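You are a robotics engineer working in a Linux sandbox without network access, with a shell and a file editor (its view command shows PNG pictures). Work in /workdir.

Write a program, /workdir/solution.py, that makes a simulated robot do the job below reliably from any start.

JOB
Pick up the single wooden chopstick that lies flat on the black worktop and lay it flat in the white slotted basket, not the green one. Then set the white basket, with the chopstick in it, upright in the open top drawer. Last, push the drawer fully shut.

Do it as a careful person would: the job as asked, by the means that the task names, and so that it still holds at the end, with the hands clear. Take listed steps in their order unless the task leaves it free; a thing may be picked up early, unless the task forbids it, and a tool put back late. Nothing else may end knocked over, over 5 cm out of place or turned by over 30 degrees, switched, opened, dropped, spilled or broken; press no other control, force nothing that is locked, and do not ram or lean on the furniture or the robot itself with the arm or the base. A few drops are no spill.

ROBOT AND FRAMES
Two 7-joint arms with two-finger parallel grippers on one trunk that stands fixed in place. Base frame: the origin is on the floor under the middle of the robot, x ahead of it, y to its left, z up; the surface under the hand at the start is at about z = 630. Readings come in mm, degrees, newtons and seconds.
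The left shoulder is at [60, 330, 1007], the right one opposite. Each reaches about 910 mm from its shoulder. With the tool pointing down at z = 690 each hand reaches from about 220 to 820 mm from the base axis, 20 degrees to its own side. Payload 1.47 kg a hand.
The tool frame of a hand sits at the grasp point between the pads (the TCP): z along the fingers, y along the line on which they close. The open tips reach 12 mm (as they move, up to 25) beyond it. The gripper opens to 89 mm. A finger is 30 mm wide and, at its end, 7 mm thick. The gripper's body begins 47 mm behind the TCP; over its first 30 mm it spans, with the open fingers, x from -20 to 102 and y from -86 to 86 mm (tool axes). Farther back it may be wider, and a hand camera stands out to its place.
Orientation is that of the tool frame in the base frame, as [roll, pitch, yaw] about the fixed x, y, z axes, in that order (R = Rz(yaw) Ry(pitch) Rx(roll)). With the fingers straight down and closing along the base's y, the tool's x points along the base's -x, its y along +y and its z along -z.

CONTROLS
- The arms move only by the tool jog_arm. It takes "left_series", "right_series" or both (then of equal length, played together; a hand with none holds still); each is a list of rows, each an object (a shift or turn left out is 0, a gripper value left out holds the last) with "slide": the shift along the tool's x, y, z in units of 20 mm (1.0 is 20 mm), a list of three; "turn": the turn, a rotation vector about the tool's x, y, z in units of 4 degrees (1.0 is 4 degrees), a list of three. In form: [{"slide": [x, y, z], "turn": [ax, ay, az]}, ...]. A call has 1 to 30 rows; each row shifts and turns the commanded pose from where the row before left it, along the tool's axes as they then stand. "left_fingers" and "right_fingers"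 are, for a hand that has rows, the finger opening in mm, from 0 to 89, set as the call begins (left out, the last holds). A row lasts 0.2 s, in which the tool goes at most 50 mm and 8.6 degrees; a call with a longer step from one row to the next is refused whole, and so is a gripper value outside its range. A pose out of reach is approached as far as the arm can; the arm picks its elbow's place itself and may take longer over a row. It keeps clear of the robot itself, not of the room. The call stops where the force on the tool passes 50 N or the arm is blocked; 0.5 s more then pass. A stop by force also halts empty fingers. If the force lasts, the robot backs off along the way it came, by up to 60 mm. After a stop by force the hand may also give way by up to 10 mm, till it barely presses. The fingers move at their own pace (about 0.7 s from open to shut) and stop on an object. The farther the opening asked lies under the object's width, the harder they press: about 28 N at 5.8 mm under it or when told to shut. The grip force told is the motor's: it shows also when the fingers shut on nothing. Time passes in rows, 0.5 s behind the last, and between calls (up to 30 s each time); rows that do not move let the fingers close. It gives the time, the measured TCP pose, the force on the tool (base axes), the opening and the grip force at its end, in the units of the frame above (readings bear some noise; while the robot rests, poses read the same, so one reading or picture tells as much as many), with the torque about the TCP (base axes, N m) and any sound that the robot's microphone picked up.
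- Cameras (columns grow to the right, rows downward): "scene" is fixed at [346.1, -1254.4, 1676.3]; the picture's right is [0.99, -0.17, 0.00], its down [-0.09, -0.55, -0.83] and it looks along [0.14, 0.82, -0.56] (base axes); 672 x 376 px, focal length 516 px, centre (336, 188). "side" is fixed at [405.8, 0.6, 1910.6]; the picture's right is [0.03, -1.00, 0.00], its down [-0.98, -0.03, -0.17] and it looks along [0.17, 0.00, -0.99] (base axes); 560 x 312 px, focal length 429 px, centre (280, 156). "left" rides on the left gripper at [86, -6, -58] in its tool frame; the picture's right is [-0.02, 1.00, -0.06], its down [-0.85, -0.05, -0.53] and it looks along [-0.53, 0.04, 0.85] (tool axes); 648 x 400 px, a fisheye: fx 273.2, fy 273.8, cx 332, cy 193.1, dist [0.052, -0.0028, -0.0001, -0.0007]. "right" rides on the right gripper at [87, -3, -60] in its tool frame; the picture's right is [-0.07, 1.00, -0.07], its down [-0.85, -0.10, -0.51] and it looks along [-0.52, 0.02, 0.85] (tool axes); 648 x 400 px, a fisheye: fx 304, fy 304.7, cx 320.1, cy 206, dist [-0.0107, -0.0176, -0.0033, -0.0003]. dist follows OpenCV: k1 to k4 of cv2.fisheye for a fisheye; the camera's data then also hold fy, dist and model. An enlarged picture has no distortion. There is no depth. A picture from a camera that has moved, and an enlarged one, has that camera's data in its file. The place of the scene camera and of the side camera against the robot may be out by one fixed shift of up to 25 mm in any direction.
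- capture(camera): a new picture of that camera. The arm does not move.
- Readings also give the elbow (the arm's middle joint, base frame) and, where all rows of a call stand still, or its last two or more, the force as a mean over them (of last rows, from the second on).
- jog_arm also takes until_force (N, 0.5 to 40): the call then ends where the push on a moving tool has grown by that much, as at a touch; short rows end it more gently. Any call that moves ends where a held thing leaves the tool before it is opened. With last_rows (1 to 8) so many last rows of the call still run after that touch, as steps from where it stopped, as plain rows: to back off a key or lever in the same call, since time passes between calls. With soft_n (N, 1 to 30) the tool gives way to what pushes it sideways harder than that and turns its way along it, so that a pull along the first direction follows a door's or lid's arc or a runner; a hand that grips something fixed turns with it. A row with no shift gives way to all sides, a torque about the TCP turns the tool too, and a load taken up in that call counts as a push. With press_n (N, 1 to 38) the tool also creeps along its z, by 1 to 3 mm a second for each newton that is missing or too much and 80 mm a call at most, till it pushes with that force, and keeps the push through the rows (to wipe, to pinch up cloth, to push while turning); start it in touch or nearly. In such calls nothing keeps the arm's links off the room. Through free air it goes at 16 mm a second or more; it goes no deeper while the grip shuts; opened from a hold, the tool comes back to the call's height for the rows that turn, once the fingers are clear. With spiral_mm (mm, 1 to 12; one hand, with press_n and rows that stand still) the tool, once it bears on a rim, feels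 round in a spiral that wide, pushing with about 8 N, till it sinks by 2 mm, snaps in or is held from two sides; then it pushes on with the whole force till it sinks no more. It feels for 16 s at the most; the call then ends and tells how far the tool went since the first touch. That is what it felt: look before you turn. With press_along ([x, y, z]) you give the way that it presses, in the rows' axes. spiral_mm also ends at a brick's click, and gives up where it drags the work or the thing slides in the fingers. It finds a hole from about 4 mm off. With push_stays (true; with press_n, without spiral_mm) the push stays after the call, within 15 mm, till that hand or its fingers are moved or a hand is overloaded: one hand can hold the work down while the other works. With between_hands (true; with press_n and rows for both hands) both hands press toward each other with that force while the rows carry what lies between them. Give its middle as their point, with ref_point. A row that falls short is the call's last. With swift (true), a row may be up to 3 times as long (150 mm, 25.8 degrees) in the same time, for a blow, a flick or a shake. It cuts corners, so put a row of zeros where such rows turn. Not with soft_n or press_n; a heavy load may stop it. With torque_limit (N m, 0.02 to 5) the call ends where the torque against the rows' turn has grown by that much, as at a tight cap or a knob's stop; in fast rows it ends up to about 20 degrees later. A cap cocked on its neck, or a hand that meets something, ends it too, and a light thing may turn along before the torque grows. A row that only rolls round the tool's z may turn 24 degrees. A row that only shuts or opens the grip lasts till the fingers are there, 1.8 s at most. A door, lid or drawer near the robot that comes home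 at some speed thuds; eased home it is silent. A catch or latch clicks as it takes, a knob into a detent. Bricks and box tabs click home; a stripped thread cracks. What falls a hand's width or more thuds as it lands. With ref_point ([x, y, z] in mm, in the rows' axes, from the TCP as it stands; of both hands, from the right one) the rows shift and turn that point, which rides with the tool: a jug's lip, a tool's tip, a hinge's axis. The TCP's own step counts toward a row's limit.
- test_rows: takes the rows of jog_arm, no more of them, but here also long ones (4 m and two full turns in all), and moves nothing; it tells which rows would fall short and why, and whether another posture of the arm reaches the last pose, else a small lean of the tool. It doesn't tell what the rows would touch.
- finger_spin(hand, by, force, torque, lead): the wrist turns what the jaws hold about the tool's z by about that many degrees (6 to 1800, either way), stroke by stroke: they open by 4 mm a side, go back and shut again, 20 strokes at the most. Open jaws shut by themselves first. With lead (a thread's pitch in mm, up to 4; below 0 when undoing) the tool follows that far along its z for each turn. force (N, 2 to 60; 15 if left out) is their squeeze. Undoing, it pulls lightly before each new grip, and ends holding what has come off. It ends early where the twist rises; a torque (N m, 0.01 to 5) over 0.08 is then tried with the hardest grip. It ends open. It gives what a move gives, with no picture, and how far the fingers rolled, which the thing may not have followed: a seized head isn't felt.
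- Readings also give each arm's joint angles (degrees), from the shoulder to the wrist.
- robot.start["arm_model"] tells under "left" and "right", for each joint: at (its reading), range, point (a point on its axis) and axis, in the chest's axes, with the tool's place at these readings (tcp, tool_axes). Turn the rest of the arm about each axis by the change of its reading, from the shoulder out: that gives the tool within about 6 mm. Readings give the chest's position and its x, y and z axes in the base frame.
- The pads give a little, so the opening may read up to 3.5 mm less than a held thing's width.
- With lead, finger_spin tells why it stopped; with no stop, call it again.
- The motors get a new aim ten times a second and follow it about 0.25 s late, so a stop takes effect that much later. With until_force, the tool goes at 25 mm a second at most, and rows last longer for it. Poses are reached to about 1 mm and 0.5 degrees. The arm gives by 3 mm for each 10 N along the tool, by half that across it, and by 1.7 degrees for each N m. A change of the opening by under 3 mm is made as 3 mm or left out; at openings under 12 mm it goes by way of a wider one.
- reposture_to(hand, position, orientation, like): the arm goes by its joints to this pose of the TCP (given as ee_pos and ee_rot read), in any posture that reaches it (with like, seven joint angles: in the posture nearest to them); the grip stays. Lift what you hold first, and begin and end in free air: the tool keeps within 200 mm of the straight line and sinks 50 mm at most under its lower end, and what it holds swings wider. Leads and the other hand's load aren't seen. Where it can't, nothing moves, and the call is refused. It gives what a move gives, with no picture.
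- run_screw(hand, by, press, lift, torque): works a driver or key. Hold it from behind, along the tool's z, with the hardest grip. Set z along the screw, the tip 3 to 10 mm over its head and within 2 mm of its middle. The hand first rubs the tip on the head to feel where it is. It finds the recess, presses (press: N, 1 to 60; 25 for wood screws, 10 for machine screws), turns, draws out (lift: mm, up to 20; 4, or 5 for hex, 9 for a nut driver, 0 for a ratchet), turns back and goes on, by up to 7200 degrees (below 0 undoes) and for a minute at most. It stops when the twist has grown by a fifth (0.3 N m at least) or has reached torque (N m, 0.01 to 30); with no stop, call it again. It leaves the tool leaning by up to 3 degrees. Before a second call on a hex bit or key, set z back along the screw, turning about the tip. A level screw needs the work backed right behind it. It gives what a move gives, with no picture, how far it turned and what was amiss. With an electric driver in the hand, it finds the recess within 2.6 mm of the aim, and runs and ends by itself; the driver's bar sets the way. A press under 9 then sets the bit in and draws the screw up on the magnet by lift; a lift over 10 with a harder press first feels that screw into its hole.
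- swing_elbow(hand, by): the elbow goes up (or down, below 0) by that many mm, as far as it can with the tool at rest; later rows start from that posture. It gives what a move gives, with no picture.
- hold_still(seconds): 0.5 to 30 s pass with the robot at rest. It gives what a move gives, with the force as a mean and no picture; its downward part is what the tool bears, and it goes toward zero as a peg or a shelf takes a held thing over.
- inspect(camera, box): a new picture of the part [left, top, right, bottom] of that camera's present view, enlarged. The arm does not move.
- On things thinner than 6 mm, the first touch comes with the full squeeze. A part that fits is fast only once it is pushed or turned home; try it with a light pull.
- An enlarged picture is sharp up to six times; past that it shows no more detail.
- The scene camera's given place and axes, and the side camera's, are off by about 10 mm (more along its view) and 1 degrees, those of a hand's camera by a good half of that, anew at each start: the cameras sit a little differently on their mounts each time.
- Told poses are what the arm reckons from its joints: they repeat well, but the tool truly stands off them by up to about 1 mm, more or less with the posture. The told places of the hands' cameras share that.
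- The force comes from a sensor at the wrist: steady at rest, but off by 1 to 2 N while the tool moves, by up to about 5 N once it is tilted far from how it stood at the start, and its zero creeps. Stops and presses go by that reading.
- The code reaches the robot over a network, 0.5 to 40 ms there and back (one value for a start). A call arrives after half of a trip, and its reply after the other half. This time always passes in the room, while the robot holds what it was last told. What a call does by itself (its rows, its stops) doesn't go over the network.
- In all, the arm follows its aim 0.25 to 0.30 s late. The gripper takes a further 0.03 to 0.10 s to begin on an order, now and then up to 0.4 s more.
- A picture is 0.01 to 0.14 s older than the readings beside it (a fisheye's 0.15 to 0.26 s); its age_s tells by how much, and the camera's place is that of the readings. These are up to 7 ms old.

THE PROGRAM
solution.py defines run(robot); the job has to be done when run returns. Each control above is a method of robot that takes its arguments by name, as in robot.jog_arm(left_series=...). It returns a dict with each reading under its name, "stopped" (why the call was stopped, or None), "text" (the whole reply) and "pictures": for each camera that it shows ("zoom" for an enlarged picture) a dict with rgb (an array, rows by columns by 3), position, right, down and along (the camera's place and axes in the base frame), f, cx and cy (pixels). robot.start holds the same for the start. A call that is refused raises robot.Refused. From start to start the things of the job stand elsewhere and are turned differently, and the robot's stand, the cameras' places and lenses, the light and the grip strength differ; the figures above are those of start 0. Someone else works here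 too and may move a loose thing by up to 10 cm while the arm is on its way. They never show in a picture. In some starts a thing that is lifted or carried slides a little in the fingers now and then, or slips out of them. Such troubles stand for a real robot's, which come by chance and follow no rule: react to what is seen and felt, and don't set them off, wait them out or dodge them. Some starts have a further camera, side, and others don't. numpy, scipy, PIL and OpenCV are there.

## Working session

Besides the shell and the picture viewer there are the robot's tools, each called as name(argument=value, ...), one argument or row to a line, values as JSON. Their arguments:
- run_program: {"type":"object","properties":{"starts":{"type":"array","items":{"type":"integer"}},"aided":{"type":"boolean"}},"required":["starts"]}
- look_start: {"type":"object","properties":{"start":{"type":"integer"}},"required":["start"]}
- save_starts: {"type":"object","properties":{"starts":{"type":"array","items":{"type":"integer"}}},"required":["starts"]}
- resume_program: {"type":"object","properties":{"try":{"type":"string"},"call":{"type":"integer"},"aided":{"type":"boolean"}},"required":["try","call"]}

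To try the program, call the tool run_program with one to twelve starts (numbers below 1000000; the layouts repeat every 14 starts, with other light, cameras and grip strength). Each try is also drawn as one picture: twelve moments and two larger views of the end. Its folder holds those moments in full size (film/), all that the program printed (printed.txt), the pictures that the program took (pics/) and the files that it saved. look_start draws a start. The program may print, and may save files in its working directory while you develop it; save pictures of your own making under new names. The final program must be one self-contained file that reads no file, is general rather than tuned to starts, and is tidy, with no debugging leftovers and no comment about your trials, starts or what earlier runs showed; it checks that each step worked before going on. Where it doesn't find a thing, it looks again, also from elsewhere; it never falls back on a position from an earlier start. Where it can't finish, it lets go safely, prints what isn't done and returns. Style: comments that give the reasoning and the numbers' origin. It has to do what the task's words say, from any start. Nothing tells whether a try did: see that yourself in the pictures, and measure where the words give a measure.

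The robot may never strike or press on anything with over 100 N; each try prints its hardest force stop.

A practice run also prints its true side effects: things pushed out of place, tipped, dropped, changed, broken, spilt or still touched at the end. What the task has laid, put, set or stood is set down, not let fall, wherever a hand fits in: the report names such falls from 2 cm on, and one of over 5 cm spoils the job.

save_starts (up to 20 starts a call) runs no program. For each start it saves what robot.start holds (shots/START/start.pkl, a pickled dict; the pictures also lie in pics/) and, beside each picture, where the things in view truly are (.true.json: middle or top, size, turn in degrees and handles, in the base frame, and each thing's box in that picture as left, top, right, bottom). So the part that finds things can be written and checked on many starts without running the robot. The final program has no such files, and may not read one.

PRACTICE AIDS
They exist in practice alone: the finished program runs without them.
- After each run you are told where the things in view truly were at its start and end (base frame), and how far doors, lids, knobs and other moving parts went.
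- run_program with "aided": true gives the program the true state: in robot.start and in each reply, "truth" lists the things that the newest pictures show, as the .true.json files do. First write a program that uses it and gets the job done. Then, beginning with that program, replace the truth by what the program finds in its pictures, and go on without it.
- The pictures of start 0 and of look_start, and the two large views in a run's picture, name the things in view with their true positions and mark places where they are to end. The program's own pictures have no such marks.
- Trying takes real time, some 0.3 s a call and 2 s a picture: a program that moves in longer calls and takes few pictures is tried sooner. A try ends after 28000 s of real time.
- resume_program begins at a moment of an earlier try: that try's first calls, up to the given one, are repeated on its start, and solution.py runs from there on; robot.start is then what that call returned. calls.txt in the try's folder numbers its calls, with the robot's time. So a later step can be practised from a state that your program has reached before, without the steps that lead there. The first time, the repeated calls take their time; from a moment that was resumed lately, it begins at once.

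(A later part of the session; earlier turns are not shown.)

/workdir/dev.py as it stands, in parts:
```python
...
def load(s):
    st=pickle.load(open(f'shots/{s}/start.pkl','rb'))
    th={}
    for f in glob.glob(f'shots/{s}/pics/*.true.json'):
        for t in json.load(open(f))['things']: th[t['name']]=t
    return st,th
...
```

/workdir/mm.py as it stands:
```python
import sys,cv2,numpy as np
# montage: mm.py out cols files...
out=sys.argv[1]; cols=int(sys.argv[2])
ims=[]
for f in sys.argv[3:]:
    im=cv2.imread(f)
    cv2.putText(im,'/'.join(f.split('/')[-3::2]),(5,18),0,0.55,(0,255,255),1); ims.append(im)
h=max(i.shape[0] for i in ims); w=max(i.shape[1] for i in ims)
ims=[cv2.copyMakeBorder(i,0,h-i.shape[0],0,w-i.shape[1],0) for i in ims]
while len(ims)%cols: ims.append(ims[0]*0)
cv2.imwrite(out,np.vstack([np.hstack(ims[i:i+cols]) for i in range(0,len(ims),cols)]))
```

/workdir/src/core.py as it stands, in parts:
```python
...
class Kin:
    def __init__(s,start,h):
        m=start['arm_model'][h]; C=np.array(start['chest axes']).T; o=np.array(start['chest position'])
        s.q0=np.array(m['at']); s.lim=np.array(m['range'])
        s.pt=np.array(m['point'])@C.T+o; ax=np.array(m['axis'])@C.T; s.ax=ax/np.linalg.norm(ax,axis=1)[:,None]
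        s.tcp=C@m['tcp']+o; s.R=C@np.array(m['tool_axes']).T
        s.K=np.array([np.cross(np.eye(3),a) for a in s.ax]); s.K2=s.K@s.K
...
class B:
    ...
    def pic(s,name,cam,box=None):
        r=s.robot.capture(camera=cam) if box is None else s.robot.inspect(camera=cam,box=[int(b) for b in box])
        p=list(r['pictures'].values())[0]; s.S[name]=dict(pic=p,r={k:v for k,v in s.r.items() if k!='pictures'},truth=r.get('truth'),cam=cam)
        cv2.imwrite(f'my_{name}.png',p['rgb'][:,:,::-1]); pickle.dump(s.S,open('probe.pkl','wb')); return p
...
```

```bash
cd /workdir; grep -E "touch|rest|up1" runs/003_start4/printed.txt | cut -c1-130,170-400; python3 - <<'E'
import pickle
S=pickle.load(open('runs/003_start4/probe.pkl','rb'))
for k,v in S.items():
    print(k,v['r']['time'],[(t['centre'],t['yaw']) for t in v['truth'] if t['name']=='slotted basket'])
E
python3 mm.py viz/a.png 3 runs/003_start4/my_g{0,25,89}.png runs/003_start4/my_f{0,25,89}.png runs/003_start4/my_gs.png
```

```text
touch89 left t 14.3 [539.7, 610.6, 852.1] [-180.0, -0.1, -140.1] F [-0.1, -0.2, 0.8] M [0.01, 0.03, 0.02] o 88.9 0.5 q [-30.7, 23.opped': "stopped in row 26 (left hand): the force on the tool changed by as much as was asked; the commanded pose now lies on the row's line, as far along as the tool got", 'stopped in row 26 (left hand)': "the force on the tool ch
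rest left t 15.4 [539.7, 610.7, 852.2] [-180.0, -0.1, -140.1] F [0.1, -0.1, 0.3] M [0.01, 0.04, 0.01] o 88.9 0.3 q [-30.7, 23.6, 0
up1 left t 16.1 [539.9, 610.8, 853.1] [-180.0, -0.1, -140.1] F [0.2, 0.1, -0.1] M [-0.01, 0.04, 0.0] o 88.9 0.1 q [-30.7, 23.6, 0.
up1 left t 16.9 [540.0, 610.7, 854.4] [-180.0, -0.1, -140.1] F [0.3, 0.3, 0.0] M [-0.05, 0.03, 0.01] o 88.9 0.0 q [-30.7, 23.5, 0.
touch60 left t 23.3 [539.6, 610.4, 860.7] [-180.0, -0.1, -140.1] F [-0.2, 0.1, 0.4] M [-0.02, -0.01, 0.01] o 60.1 0.3 q [-30.9, 22topped': "stopped in row 14 (left hand): the force on the tool changed by as much as was asked; the commanded pose now lies on the row's line, as far along as the tool got", 'stopped in row 14 (left hand)': "the force on the tool c
rest left t 24.4 [539.6, 610.4, 860.7] [-180.0, -0.1, -140.1] F [-0.1, 0.2, 0.0] M [-0.02, 0.0, 0.0] o 60.1 0.0 q [-30.9, 22.8, 0.
up1 left t 25.2 [539.5, 610.5, 862.1] [-180.0, -0.1, -140.1] F [0.1, 0.2, -0.1] M [-0.03, 0.01, 0.0] o 60.1 0.1 q [-30.9, 22.7, 0.
up1 left t 25.9 [539.8, 610.3, 863.4] [-180.0, -0.1, -140.1] F [0.0, 0.1, 0.1] M [-0.02, -0.01, 0.01] o 60.1 0.0 q [-30.9, 22.6, 0
touch40 left t 31.8 [540.4, 609.6, 864.2] [-180.0, -0.1, -140.2] F [-0.3, 0.0, 0.5] M [-0.02, -0.01, 0.01] o 40.2 0.7 q [-30.9, 22topped': "stopped in row 12 (left hand): the force on the tool changed by as much as was asked; the commanded pose now lies on the row's line, as far along as the tool got", 'stopped in row 12 (left hand)': "the force on the tool c
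rest left t 32.9 [540.4, 609.7, 864.2] [-180.0, -0.1, -140.2] F [-0.1, 0.1, 0.1] M [-0.01, 0.0, 0.01] o 40.2 0.0 q [-30.9, 22.7, 0
up1 left t 33.7 [540.3, 609.9, 865.3] [-180.0, -0.1, -140.2] F [0.0, 0.1, 0.0] M [-0.02, 0.01, 0.01] o 40.2 0.0 q [-30.9, 22.6, 0.
up1 left t 34.4 [540.5, 610.0, 866.1] [-180.0, -0.1, -140.2] F [0.2, 0.3, 0.0] M [-0.04, 0.03, -0.01] o 40.2 0.1 q [-31.0, 22.5, 0
touch25 left t 39.7 [539.9, 610.0, 864.9] [180.0, -0.2, -140.1] F [-0.4, 0.0, 0.4] M [-0.02, -0.04, 0.01] o 25.0 0.0 q [-31.1, 22.opped': "stopped in row 9 (left hand): the force on the tool changed by as much as was asked; the commanded pose now lies on the row's line, as far along as the tool got", 'stopped in row 9 (left hand)': "the force on the tool chan
rest left t 40.8 [540.0, 610.1, 864.9] [180.0, -0.1, -140.1] F [-0.3, 0.1, 0.2] M [-0.01, -0.04, 0.01] o 25.0 0.1 q [-31.1, 22.5, 
up1 left t 41.5 [540.0, 610.3, 866.1] [180.0, -0.1, -140.1] F [0.1, 0.2, 0.0] M [-0.03, 0.02, 0.01] o 25.0 0.0 q [-31.1, 22.5, 0.9
up1 left t 42.3 [540.0, 610.1, 867.3] [180.0, -0.1, -140.1] F [0.1, 0.0, -0.1] M [0.0, 0.01, 0.01] o 25.0 0.1 q [-31.1, 22.4, 0.9,
touch15 left t 48.0 [539.7, 609.9, 865.0] [180.0, -0.1, -140.1] F [0.0, 0.1, 0.5] M [-0.01, 0.02, 0.01] o 14.8 0.0 q [-31.2, 22.5,ped': "stopped in row 11 (left hand): the force on the tool changed by as much as was asked; the commanded pose now lies on the row's line, as far along as the tool got", 'stopped in row 11 (left hand)': "the force on the tool chan
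rest left t 49.1 [539.8, 610.0, 865.0] [180.0, -0.1, -140.1] F [0.0, 0.1, 0.0] M [-0.01, 0.02, 0.01] o 14.8 0.0 q [-31.2, 22.5, 1.
up1 left t 49.8 [539.7, 610.0, 866.2] [180.0, -0.1, -140.1] F [0.1, 0.1, 0.0] M [-0.01, 0.02, 0.01] o 14.8 0.2 q [-31.2, 22.4, 1.0
up1 left t 50.6 [539.9, 610.0, 867.3] [180.0, -0.1, -140.1] F [0.1, 0.1, -0.1] M [0.0, 0.01, 0.0] o 14.8 0.1 q [-31.2, 22.3, 1.0, 
touch6 left t 56.2 [540.0, 610.1, 864.8] [-180.0, -0.1, -140.1] F [-0.3, -0.1, 0.4] M [0.01, -0.01, 0.01] o 5.9 0.0 q [-31.3, 22.6pped': "stopped in row 10 (left hand): the force on the tool changed by as much as was asked; the commanded pose now lies on the row's line, as far along as the tool got", 'stopped in row 10 (left hand)': "the force on the tool cha
rest left t 57.3 [540.1, 610.2, 864.8] [-180.0, -0.1, -140.1] F [-0.1, 0.0, -0.1] M [0.0, -0.01, 0.0] o 5.9 0.1 q [-31.3, 22.6, 1.
up1 left t 58.0 [540.1, 610.0, 866.0] [-180.0, -0.1, -140.1] F [0.0, -0.1, -0.2] M [0.01, 0.0, -0.01] o 5.9 0.0 q [-31.3, 22.5, 1.
up1 left t 58.8 [540.2, 609.9, 866.9] [-180.0, -0.1, -140.1] F [-0.1, 0.0, -0.1] M [0.01, -0.01, 0.0] o 5.9 0.1 q [-31.3, 22.4, 1.
touch0 left t 64.3 [540.3, 609.6, 864.2] [180.0, -0.1, -140.2] F [0.0, 0.0, 0.3] M [-0.01, 0.03, 0.01] o 0.0 22.4 q [-31.4, 22.6, ed': "stopped in row 10 (left hand): the force on the tool changed by as much as was asked; the commanded pose now lies on the row's line, as far along as the tool got", 'stopped in row 10 (left hand)': "the force on the tool chang
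rest left t 65.4 [540.4, 609.7, 864.2] [180.0, -0.1, -140.2] F [0.1, 0.1, 0.0] M [-0.01, 0.03, 0.0] o 0.0 22.4 q [-31.4, 22.6, 1.3
up1 left t 66.2 [540.2, 609.5, 865.5] [180.0, -0.1, -140.2] F [0.2, 0.1, -0.1] M [-0.02, 0.03, 0.0] o 0.0 22.5 q [-31.4, 22.5, 1.3
up1 left t 66.9 [540.2, 609.6, 866.7] [180.0, -0.1, -140.2] F [0.1, 0.1, -0.2] M [-0.03, 0.02, -0.01] o 0.0 22.3 q [-31.4, 22.4, 1
g0 70.0 [([681.0, 388.0, 864.0], -74.0), ([732.0, 752.0, 864.0], -48.0)]
f0 70.0 [([681.0, 388.0, 864.0], -74.0), ([732.0, 752.0, 864.0], -48.0)]
g25 71.8 [([681.0, 388.0, 864.0], -74.0), ([732.0, 752.0, 864.0], -48.0)]
f25 71.8 [([681.0, 388.0, 864.0], -74.0), ([732.0, 752.0, 864.0], -48.0)]
g89 73.8 [([681.0, 388.0, 864.0], -74.0), ([732.0, 752.0, 864.0], -48.0)]
f89 73.8 [([681.0, 388.0, 864.0], -74.0), ([732.0, 752.0, 864.0], -48.0)]
gs 76.1 [([681.0, 388.0, 864.0], -74.0), ([732.0, 752.0, 864.0], -48.0)]
b0 77.3 [([681.0, 388.0, 864.0], -74.0), ([732.0, 752.0, 864.0], -48.0)]
bz0 77.3 [([681.0, 388.0, 864.0], -74.0), ([732.0, 752.0, 864.0], -48.0)]
b1 80.5 [([696.0, 382.0, 864.0], -73.0), ([732.0, 752.0, 864.0], -48.0)]
bz1 80.5 [([696.0, 382.0, 864.0], -73.0), ([732.0, 752.0, 864.0], -48.0)]
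b2 81.7 [([696.0, 382.0, 864.0], -73.0), ([732.0, 752.0, 864.0], -48.0)]
bz2 81.7 [([696.0, 382.0, 864.0], -73.0), ([732.0, 752.0, 864.0], -48.0)]
b3 87.9 [([696.0, 382.0, 864.0], -73.0), ([732.0, 752.0, 864.0], -48.0)]
bz3 87.9 [([696.0, 382.0, 864.0], -73.0), ([732.0, 752.0, 864.0], -48.0)]
b4 92.8 [([696.0, 382.0, 864.0], -73.0), ([732.0, 752.0, 864.0], -48.0)]
bz4 92.8 [([696.0, 382.0, 864.0], -73.0), ([732.0, 752.0, 864.0], -48.0)]
b5 94.0 [([696.0, 382.0, 864.0], -73.0), ([732.0, 752.0, 864.0], -48.0)]
bz5 94.0 [([696.0, 382.0, 864.0], -73.0), ([732.0, 752.0, 864.0], -48.0)]
```

View /workdir/viz/a.png

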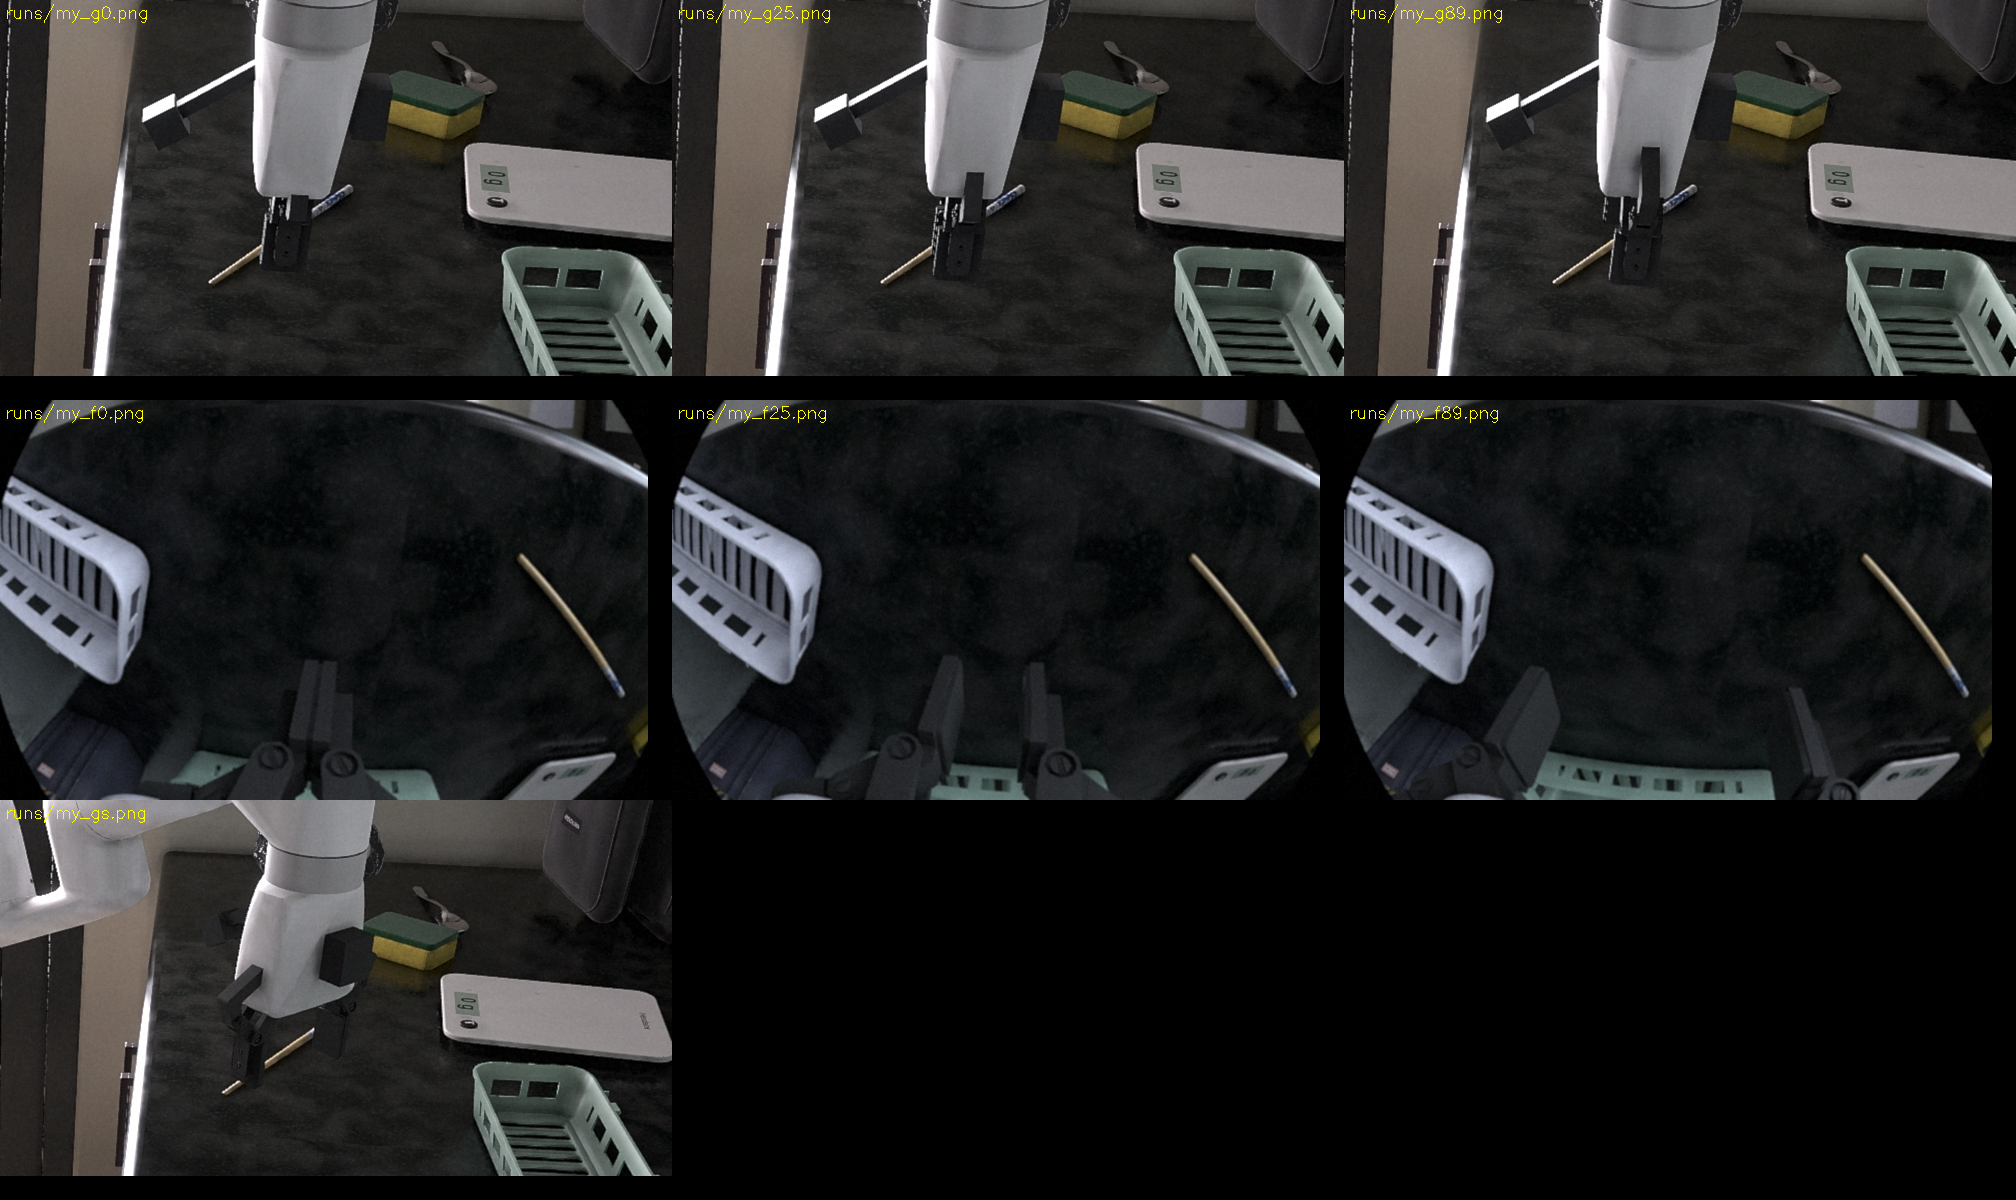

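```bash
cd /workdir; python3 mm.py viz/a.png 3 runs/003_start4/my_bz{1,2,3,4,5}.png runs/003_start4/my_b{4,}.png 2>/dev/null || python3 mm.py viz/a.png 3 runs/003_start4/my_bz{1,2,3,4,5}.png runs/003_start4/my_b4.png
```

```text
(no output)
```

View /workdir/viz/a.png

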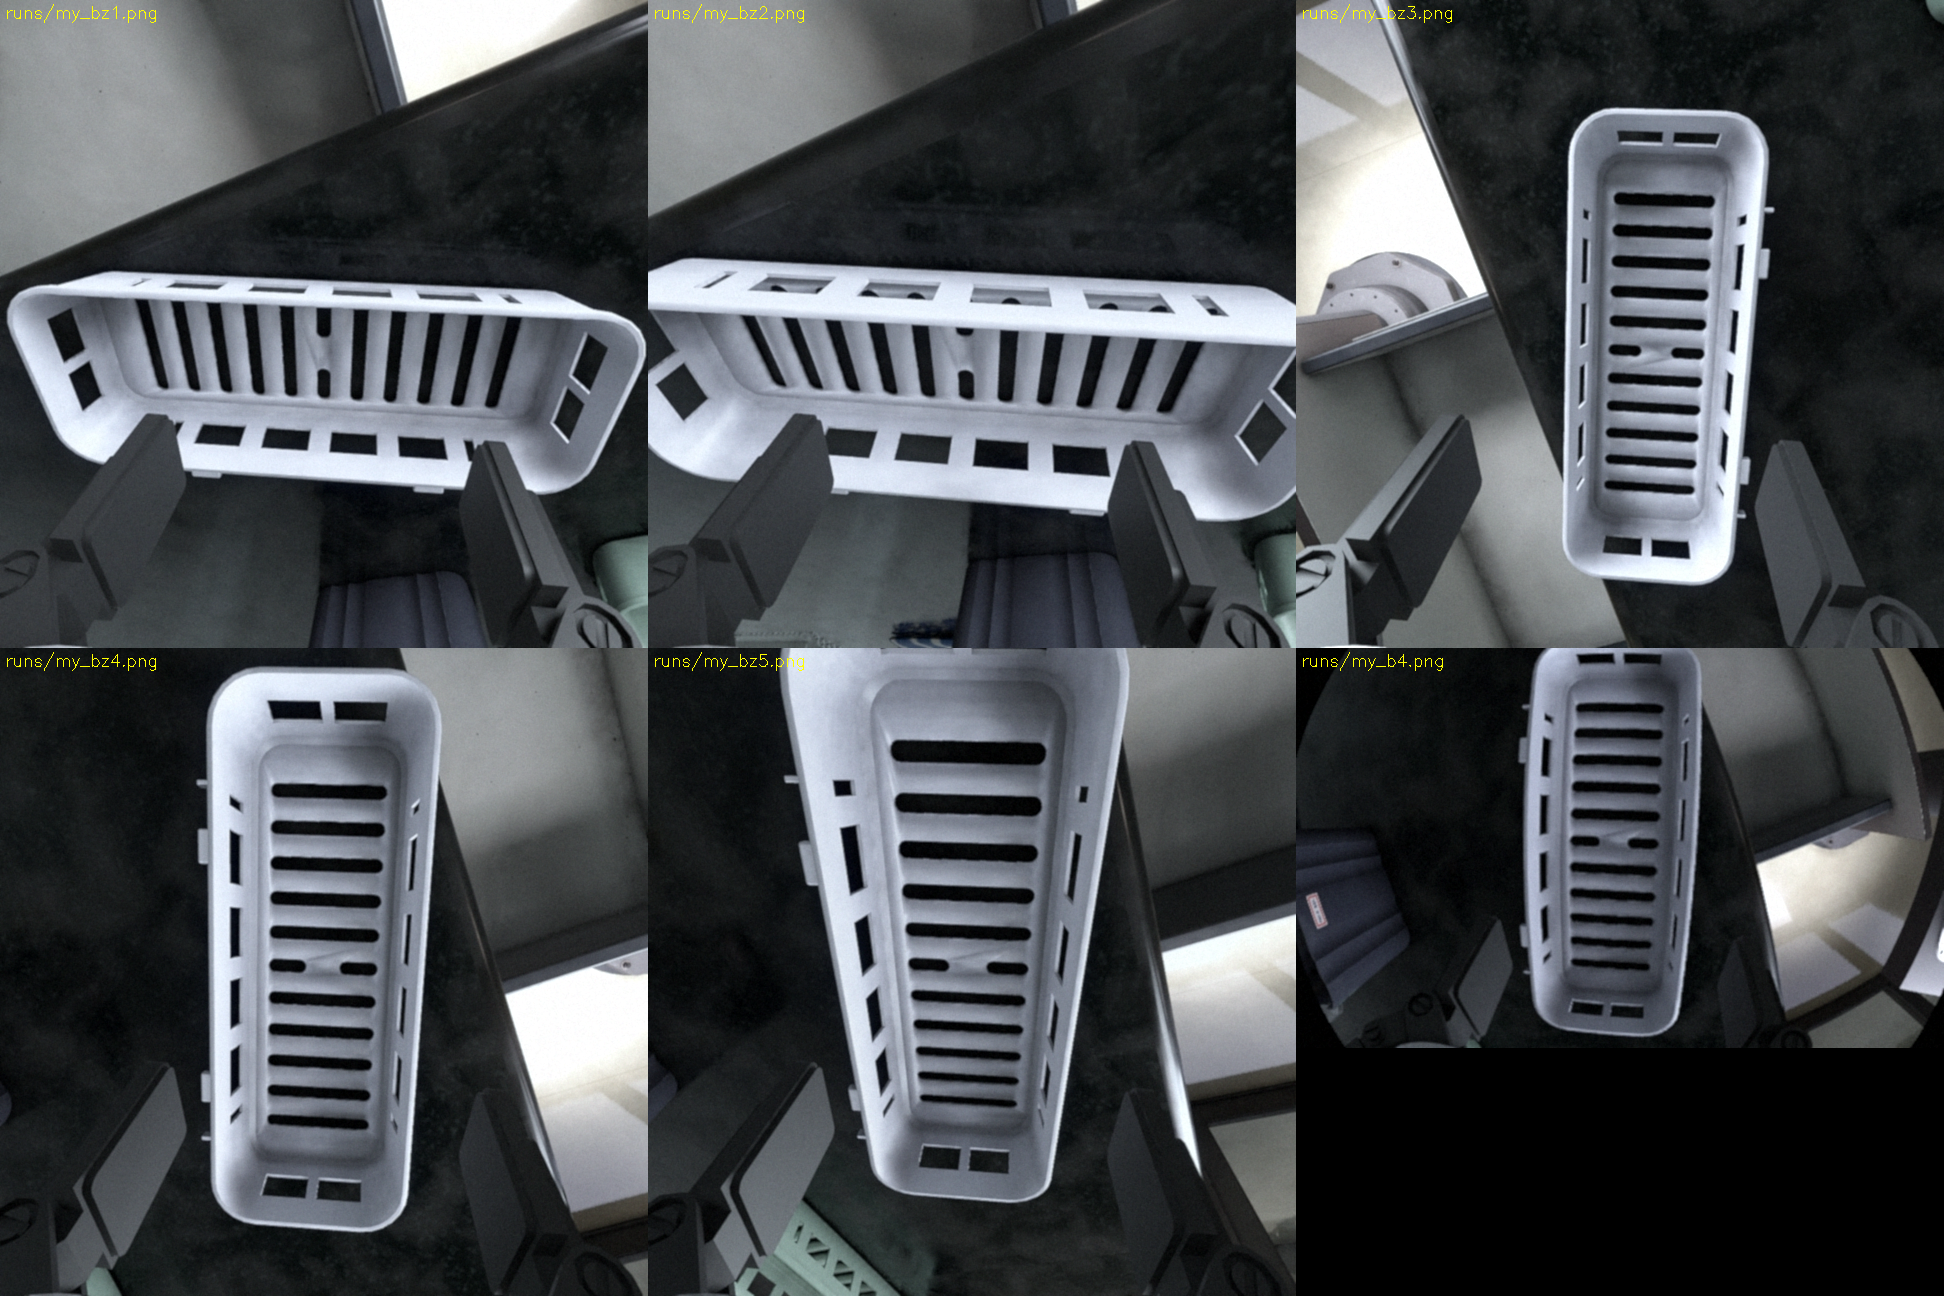

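```bash
cd /workdir; cat > src/view.py <<'E'
import numpy as np, cv2
from scipy.spatial.transform import Rotation as Rot
class View:
    def __init__(s,pic,tool=None):
        s.rgb=pic['rgb']; s.pos0=np.array(pic['position'],float)
        ax=np.array([pic['right'],pic['down'],pic['along']],float).T
        s.ax0=Rot.from_matrix(ax).as_matrix()
        s.f=np.array([pic['f'],pic.get('fy',pic['f'])]); s.c=np.array([pic['cx'],pic['cy']])
        s.dist=np.array(pic['dist']) if pic.get('model')=='fisheye' else None
        s.tool=np.eye(3) if tool is None else tool
        s.pos,s.ax=s.pos0,s.ax0
        s.grey=cv2.GaussianBlur(np.sqrt(s.rgb.astype(np.float32).mean(2)+4),(0,0),0.7)
    def mount(s,m):
        s.pos=s.pos0+s.tool@m[:3]; s.ax=Rot.from_rotvec(s.tool@m[3:],degrees=True).as_matrix()@s.ax0
    def project(s,P):
        d=(P-s.pos)@s.ax
        if s.dist is None:
            uv=d[...,:2]/np.maximum(d[...,2:],1e-3)
        else:
            r=np.hypot(d[...,0],d[...,1])+1e-9; t=np.minimum(np.arctan2(r,d[...,2]),1.4); t2=t*t; k=s.dist
            uv=d[...,:2]*(t*(1+t2*(k[0]+t2*(k[1]+t2*(k[2]+t2*k[3]))))/r)[...,None]
        return uv*s.f+s.c
    def rays(s,uv):
        x=(np.array(uv,float)-s.c)/s.f
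        if s.dist is None: d=np.concatenate([x,np.ones(x.shape[:-1]+(1,))],-1)
        else:
            r=np.linalg.norm(x,axis=-1)+1e-9; t=r.copy(); k=s.dist
            for _ in range(10):
                t2=t*t; t=r/(1+t2*(k[0]+t2*(k[1]+t2*(k[2]+t2*k[3]))))
            d=np.concatenate([x*(np.sin(t)/r)[...,None],np.cos(t)[...,None]],-1)
        d=d@s.ax.T
        return d/np.linalg.norm(d,axis=-1,keepdims=True)
    def on_plane(s,uv,z):
        d=s.rays(uv); return s.pos+d*((z-s.pos[2])/d[...,2])[...,None]
    def sample(s,img,uv):
        uv=np.asarray(uv,np.float32); sh=uv.shape[:-1]
        m=uv.reshape(-1,sh[-1],2) if uv.ndim>2 else uv[None]
        o=cv2.remap(img,m,None,cv2.INTER_LINEAR)
        return o.reshape(sh+img.shape[2:])
def rz(a):
    c,s=np.cos(np.radians(a)),np.sin(np.radians(a)); return np.array([[c,-s,0],[s,c,0],[0,0,1.]])
def rectify(v,o,yaw,xr,yr,res=1,img=None):
    X,Y=np.meshgrid(np.arange(*xr,res),np.arange(*yr,res))
    P=np.stack([X,Y,0*X],-1)@rz(yaw).T+o
    return v.sample(v.rgb if img is None else img,v.project(P))
def grid(im,xr,yr,res,step=20):
    im=im.copy()
    for x in range(int(np.ceil(xr[0]/step))*step,int(xr[1]),step):
        u=int((x-xr[0])/res); o=im.copy(); cv2.line(o,(u,0),(u,im.shape[0]),(255,255,0),1); im=cv2.addWeighted(im,.7,o,.3,0); cv2.putText(im,str(x),(u-10,10),0,0.33,(255,255,0))
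    for y in range(int(np.ceil(yr[0]/step))*step,int(yr[1]),step):
        u=int((y-yr[0])/res); o=im.copy(); cv2.line(o,(0,u),(im.shape[1],u),(255,255,0),1); im=cv2.addWeighted(im,.7,o,.3,0); cv2.putText(im,str(y),(0,u+3),0,0.33,(255,255,0))
    return im
E
python3 - <<'E'
import sys; sys.path.insert(0,'src')
from view import *; import pickle
S=pickle.load(open('runs/003_start4/probe.pkl','rb'))
out=[]
for k in ('bz3','bz4'):
    v=View(S[k]['pic']); print(S[k]['pic']['along'],S[k.replace('z','')]['pic']['along'],S[k]['pic']['f'])
    row=[]
    for z in (843,888):
        im=rectify(v,np.array([693,381,z]),-73,(-160,160),(-75,75),1/3)
        row.append(grid(im,(-160,160),(-75,75),1/3))
    out.append(np.hstack(row))
cv2.imwrite('viz/a.png',np.vstack(out)[:,:,::-1])
E
```

```text
[-0.0092 -0.1454 -0.9893] [-0.0092 -0.1454 -0.9893] 373.4
[ 0.0082  0.1463 -0.9892] [ 0.0083  0.1462 -0.9892] 373.4
```

View /workdir/viz/a.png

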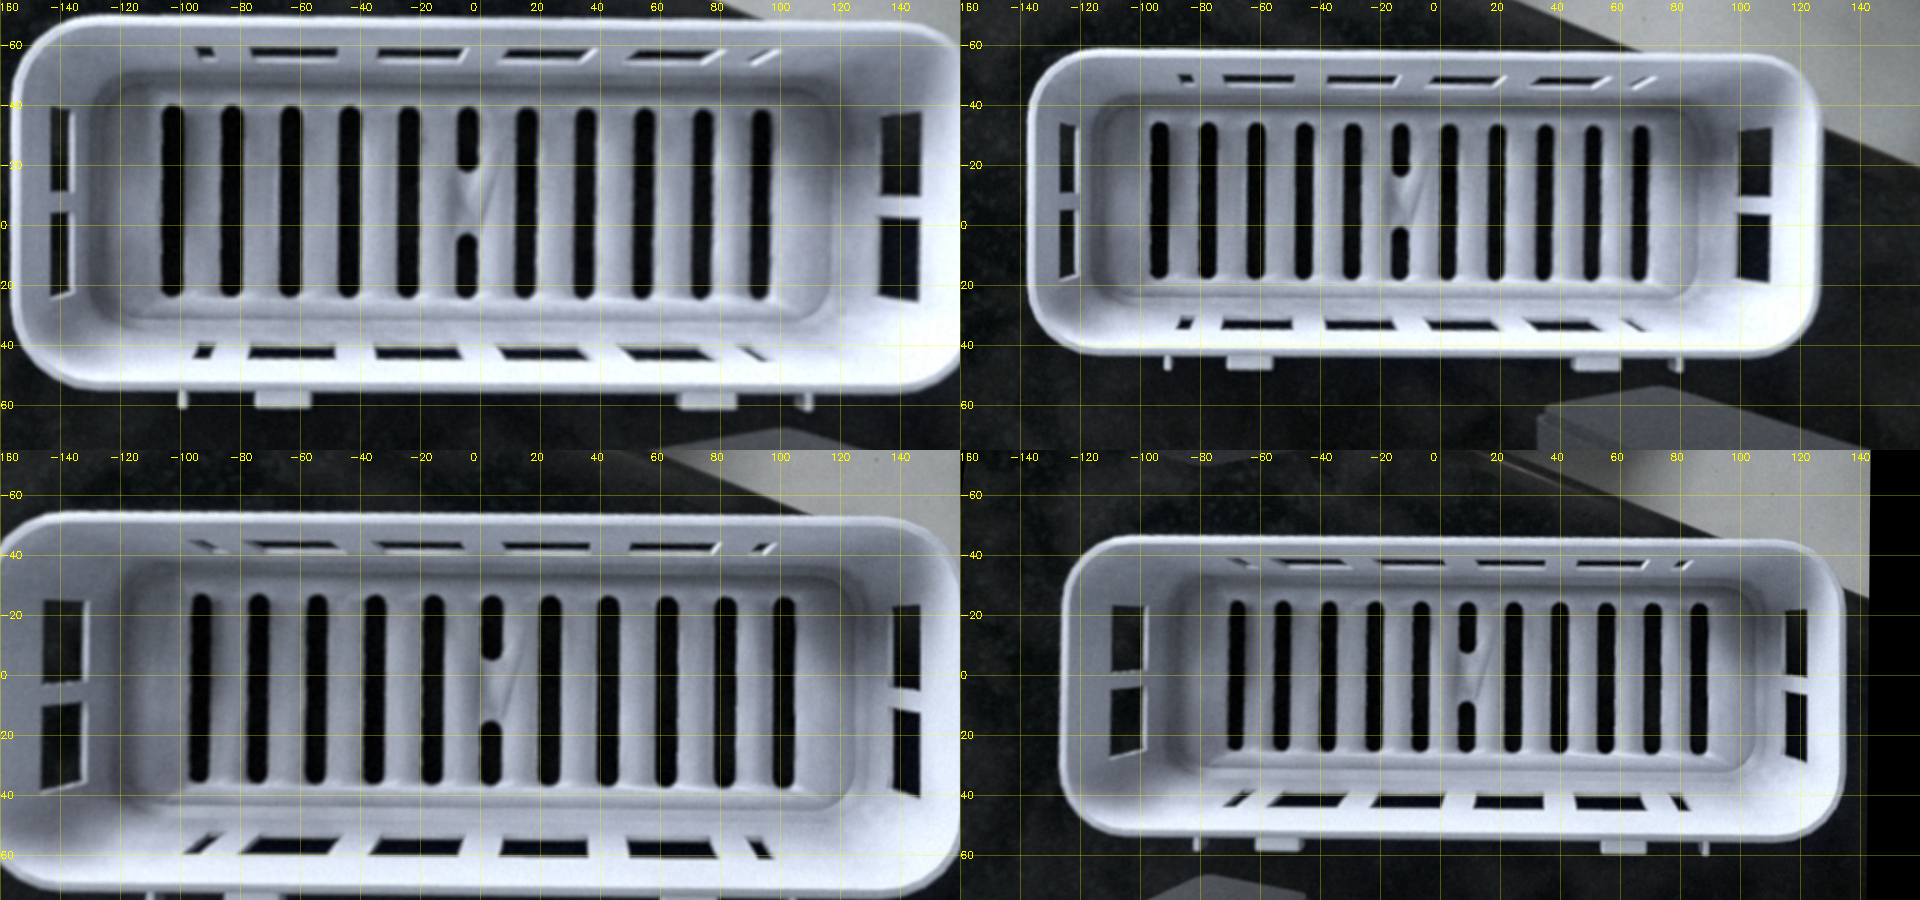

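```bash
cd /workdir; cat > src/fit0.py <<'E'
from view import *
def steps(v,uv,n,sign,reach):
    s=np.arange(-reach-1,reach+1.01,0.5)
    prof=v.sample(v.lin,uv[:,None]+n[:,None]*s[None,:,None])
    g=(prof[:,2:]-prof[:,:-2]); g=np.where(sign[:,None]==0,np.abs(g),g*sign[:,None])
    w=g*np.exp(-0.5*(s[1:-1]/reach)**2)
    i=np.clip(w.argmax(1),1,g.shape[1]-2); k=np.arange(len(g))
    a,b,c=g[k,i-1],g[k,i],g[k,i+1]
    off=s[1:-1][i]+0.5*np.clip(0.5*(a-c)/np.minimum(a-2*b+c,-1e-6),-1,1)
    return off,b/(prof[k,i+1]+15)
def fit(obs,x,sig,reaches=(14,10,6,4,3,2,2,2),verbose=False):
    """obs: list of (view, fn) fn(x)-> P,T,B,vis (also sets mount)"""
    x=np.array(x,float); x0=x.copy(); sig=np.array(sig,float); free=np.flatnonzero(sig>0)
    for reach in reaches:
        Js=[];es=[];ws=[];dbg=[]
        for v,fn in obs:
            if not hasattr(v,'lin'): v.lin=cv2.GaussianBlur(v.rgb.astype(np.float32).mean(2),(0,0),0.7)
            P,T,Bd,vis=fn(x); uv=v.project(P); H,W=v.lin.shape
            vis=vis&(uv[:,0]>3)&(uv[:,0]<W-4)&(uv[:,1]>3)&(uv[:,1]<H-4)
            if vis.sum()==0: dbg.append(None); continue
            t=(v.project(P+T)-uv)[vis]; n=np.stack([-t[:,1],t[:,0]],1); n/=np.linalg.norm(n,axis=1)[:,None]+1e-9
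            sign=np.sign(((v.project(P+Bd)-uv)[vis]*n).sum(1)); uv=uv[vis]
            off,st=steps(v,uv,n,sign,reach)
            J=np.zeros((len(uv),len(free)))
            for j,i in enumerate(free):
                y=x.copy(); y[i]+=0.01; J[:,j]=((v.project(fn(y)[0][vis])-uv)*n).sum(1)/0.01
            Js.append(J);es.append(off);ws.append(np.clip(st/0.08,0,1)**2); dbg.append((uv,n,off,st))
        J=np.vstack(Js);e=np.hstack(es);w0=np.hstack(ws); d=np.zeros(len(free))
        for k in range(5):
            w=w0/(1+((e-J@d)/(0.25*reach))**2)
            A=J.T@(w[:,None]*J)+np.diag(sig[free]**-2.); d=np.linalg.solve(A,J.T@(w*e)-(x-x0)[free]/sig[free]**2)
        x[free]+=d
        if verbose: print(reach,np.round(x,2),np.median(np.abs(e)))
    for v,fn in obs: fn(x)
    return x,dbg,np.sqrt(np.diag(np.linalg.inv(A)))
def draw(v,d,z=1.5):
    im=cv2.resize(v.rgb[:,:,::-1],None,fx=z,fy=z,interpolation=cv2.INTER_CUBIC).copy()
    if d is not None:
      for p,n,o,s in zip(*d):
        cv2.circle(im,tuple(np.round(((p+.5)*z-.5)*16).astype(int)),16,(0,255,0) if abs(o)<0.8 and s>0.04 else (0,0,255),-1,cv2.LINE_AA,4)
    return im
def ring(L,W,r,z,n=(18,5,4)):
    a,b=L/2-r,W/2-r; P=[];N=[]
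    for sx in(1,-1):
        for x in np.linspace(-1,1,n[0]): P.append([x*a,sx*W/2]); N.append([0,sx])
        for y in np.linspace(-1,1,n[1]): P.append([sx*L/2,y*b]); N.append([sx,0])
        for sy in(1,-1):
            for t in np.linspace(0,np.pi/2,n[2]+2)[1:-1]:
                P.append([sx*(a+r*np.cos(t)),sy*(b+r*np.sin(t))]); N.append([sx*np.cos(t),sy*np.sin(t)])
    P=np.array(P);N=np.array(N,float)
    return np.c_[P,np.full(len(P),z)],np.c_[N,np.zeros(len(P))]
E
cat > t_basket.py <<'E'
import sys; sys.path.insert(0,'src')
from fit0 import *; import pickle
np.set_printoptions(precision=2,suppress=True,linewidth=200)
def basket(x,cam):
    px,py,pz,yaw,L,W,r,H,L0,W0,r0,pitch,sw,sl,fz=x[:15]
    R=rz(yaw); o=np.array([px,py,pz]); c=(cam-o)@R
    top,N=ring(L,W,r,H); bot,_=ring(L0,W0,r0,2)
    T=np.cross([0,0,1.],N); face=(np.cross(T,top-bot)*(c-top)).sum(1)/np.linalg.norm(c-top,axis=1)/H
    P=[top,bot];Ts=[T,T];Bs=[-N,-N];vis=[face<-0.02,face>0.1]
    F=[];FT=[];FB=[]
    for i in range(-5,6):
        for s in(1,-1):
            for y in ((-24,-16,16,24) if i==0 else(-24,-12,0,12,24)): F.append([i*pitch+s*sw/2,y,fz]);FT.append([0,1,0]);FB.append([s,0,0])
            F.append([i*pitch,s*sl/2,fz]);FT.append([1,0,0]);FB.append([0,s,0])
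    F=np.array(F); q=F+(c-F)*((H-fz)/(c[2]-fz))
    P.append(F);Ts.append(FT);Bs.append(FB);vis.append((abs(q[:,0])<L/2-6)&(abs(q[:,1])<W/2-6))
    return np.vstack(P)@R.T+o,np.vstack(Ts)@R.T,np.vstack(Bs)@R.T,np.hstack(vis)
if __name__=='__main__':
    S=pickle.load(open('runs/003_start4/probe.pkl','rb'))
    obs=[]
    for k in ('bz1','bz2','bz3','bz4','bz5','b3','b4','b1'):
        v=View(S[k]['pic'],Rot.from_euler('xyz',S[k]['r']['left_ee_rot'],degrees=True).as_matrix())
        def fn(x,v=v):
            v.mount(x[15:]); return basket(x,v.pos)
        obs.append((v,fn))
    x=[693,381,840,-73, 277,104,24,48,262,90,18,20.5,7,66,3, -3,6,-9,0,0,0]
    for sx,sy in ((1,1),(1,-1),(-1,1),(-1,-1)):
        x[15:17]=4*sx,6*sy
        y,dbg,sd=fit(obs,x,[10,10,0,5]+[0]*11+[6,6,6,.6,.6,.6],(8,6,6,4,4,3,2))
        sc=np.mean(np.hstack([abs(d[2])<0.8 for d in dbg])); print(sc,y[:4],y[15:])
        if (sx,sy)==(1,1) or sc>best: best,yb=sc,y
    yb[15:]*=1
    y,dbg,sd=fit(obs,yb,[10,10,0,5]+[5]*11+[6,6,6,.6,.6,.6],(6,4,4,3,3,2,2,2),True); print(sd)
    ims=[draw(v,d,1) for (v,_),d in zip(obs,dbg)]
    ims=[cv2.copyMakeBorder(i,0,648-i.shape[0],0,0,0) for i in ims]
    cv2.imwrite('viz/a.png',np.vstack([np.hstack(ims[:3]),np.hstack(ims[3:6])]))
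E
python3 t_basket.py
```

```text
0.5527272727272727 [693.29 380.67 840.   -73.06] [ 3.05  4.94 -9.67 -0.42 -0.5   0.3 ]
0.38641344046749454 [693.04 380.42 840.   -73.1 ] [  3.54  -8.18 -10.26  -1.71  -0.54  -0.14]
0.5563636363636364 [693.29 380.67 840.   -73.05] [ 3.03  4.94 -9.67 -0.42 -0.5   0.3 ]
0.38742690058479534 [693.12 380.42 840.   -73.52] [  2.57 -15.43 -11.32  -2.5   -0.22  -0.06]
6 [692.42 380.72 840.   -72.76 279.15 107.12  25.22  46.59 260.41  87.99  20.69  20.46   7.53  66.53   1.55   2.64   5.22  -8.79  -0.34  -0.42   0.02] 0.6649263619989686
4 [692.42 380.75 840.   -72.73 279.15 107.2   25.21  46.52 262.    88.16  18.01  20.48   7.52  66.63   1.33   2.54   5.23  -8.75  -0.32  -0.4   -0.  ] 0.4625146354666213
4 [692.45 380.75 840.   -72.7  279.45 107.32  25.24  46.63 262.    88.34  18.01  20.51   7.53  66.73   1.33   2.7    5.17  -9.04  -0.33  -0.4   -0.03] 0.44054804016110394
3 [692.46 380.77 840.   -72.65 279.54 107.36  25.29  46.51 262.    88.42  18.01  20.5    7.52  66.76   1.29   2.51   5.08  -9.05  -0.33  -0.36  -0.09] 0.43746710338439954
3 [692.48 380.77 840.   -72.61 279.78 107.44  25.33  46.49 262.    88.5   18.01  20.51   7.52  66.82   1.28   2.61   5.03  -9.16  -0.32  -0.36  -0.12] 0.42518969495866876
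2 [692.5  380.78 840.   -72.58 279.79 107.46  25.33  46.48 262.    88.59  18.    20.51   7.52  66.97   1.22   2.54   4.96  -9.2   -0.32  -0.34  -0.16] 0.4345254281687542
2 [692.52 380.79 840.   -72.55 279.91 107.48  25.4   46.49 262.    88.61  18.    20.52   7.52  66.98   1.28   2.46   4.87  -9.34  -0.33  -0.31  -0.18] 0.4247859359478277
2 [692.54 380.79 840.   -72.53 280.1  107.55  25.41  46.51 262.    88.76  18.    20.53   7.52  67.04   1.22   2.61   4.86  -9.42  -0.33  -0.33  -0.2 ] 0.4165843609242499
[0.08 0.05 0.17 0.9  0.34 0.37 0.33 5.   0.51 5.   0.07 0.07 0.28 0.27 0.51 0.38 0.68 0.06 0.07 0.17]
```

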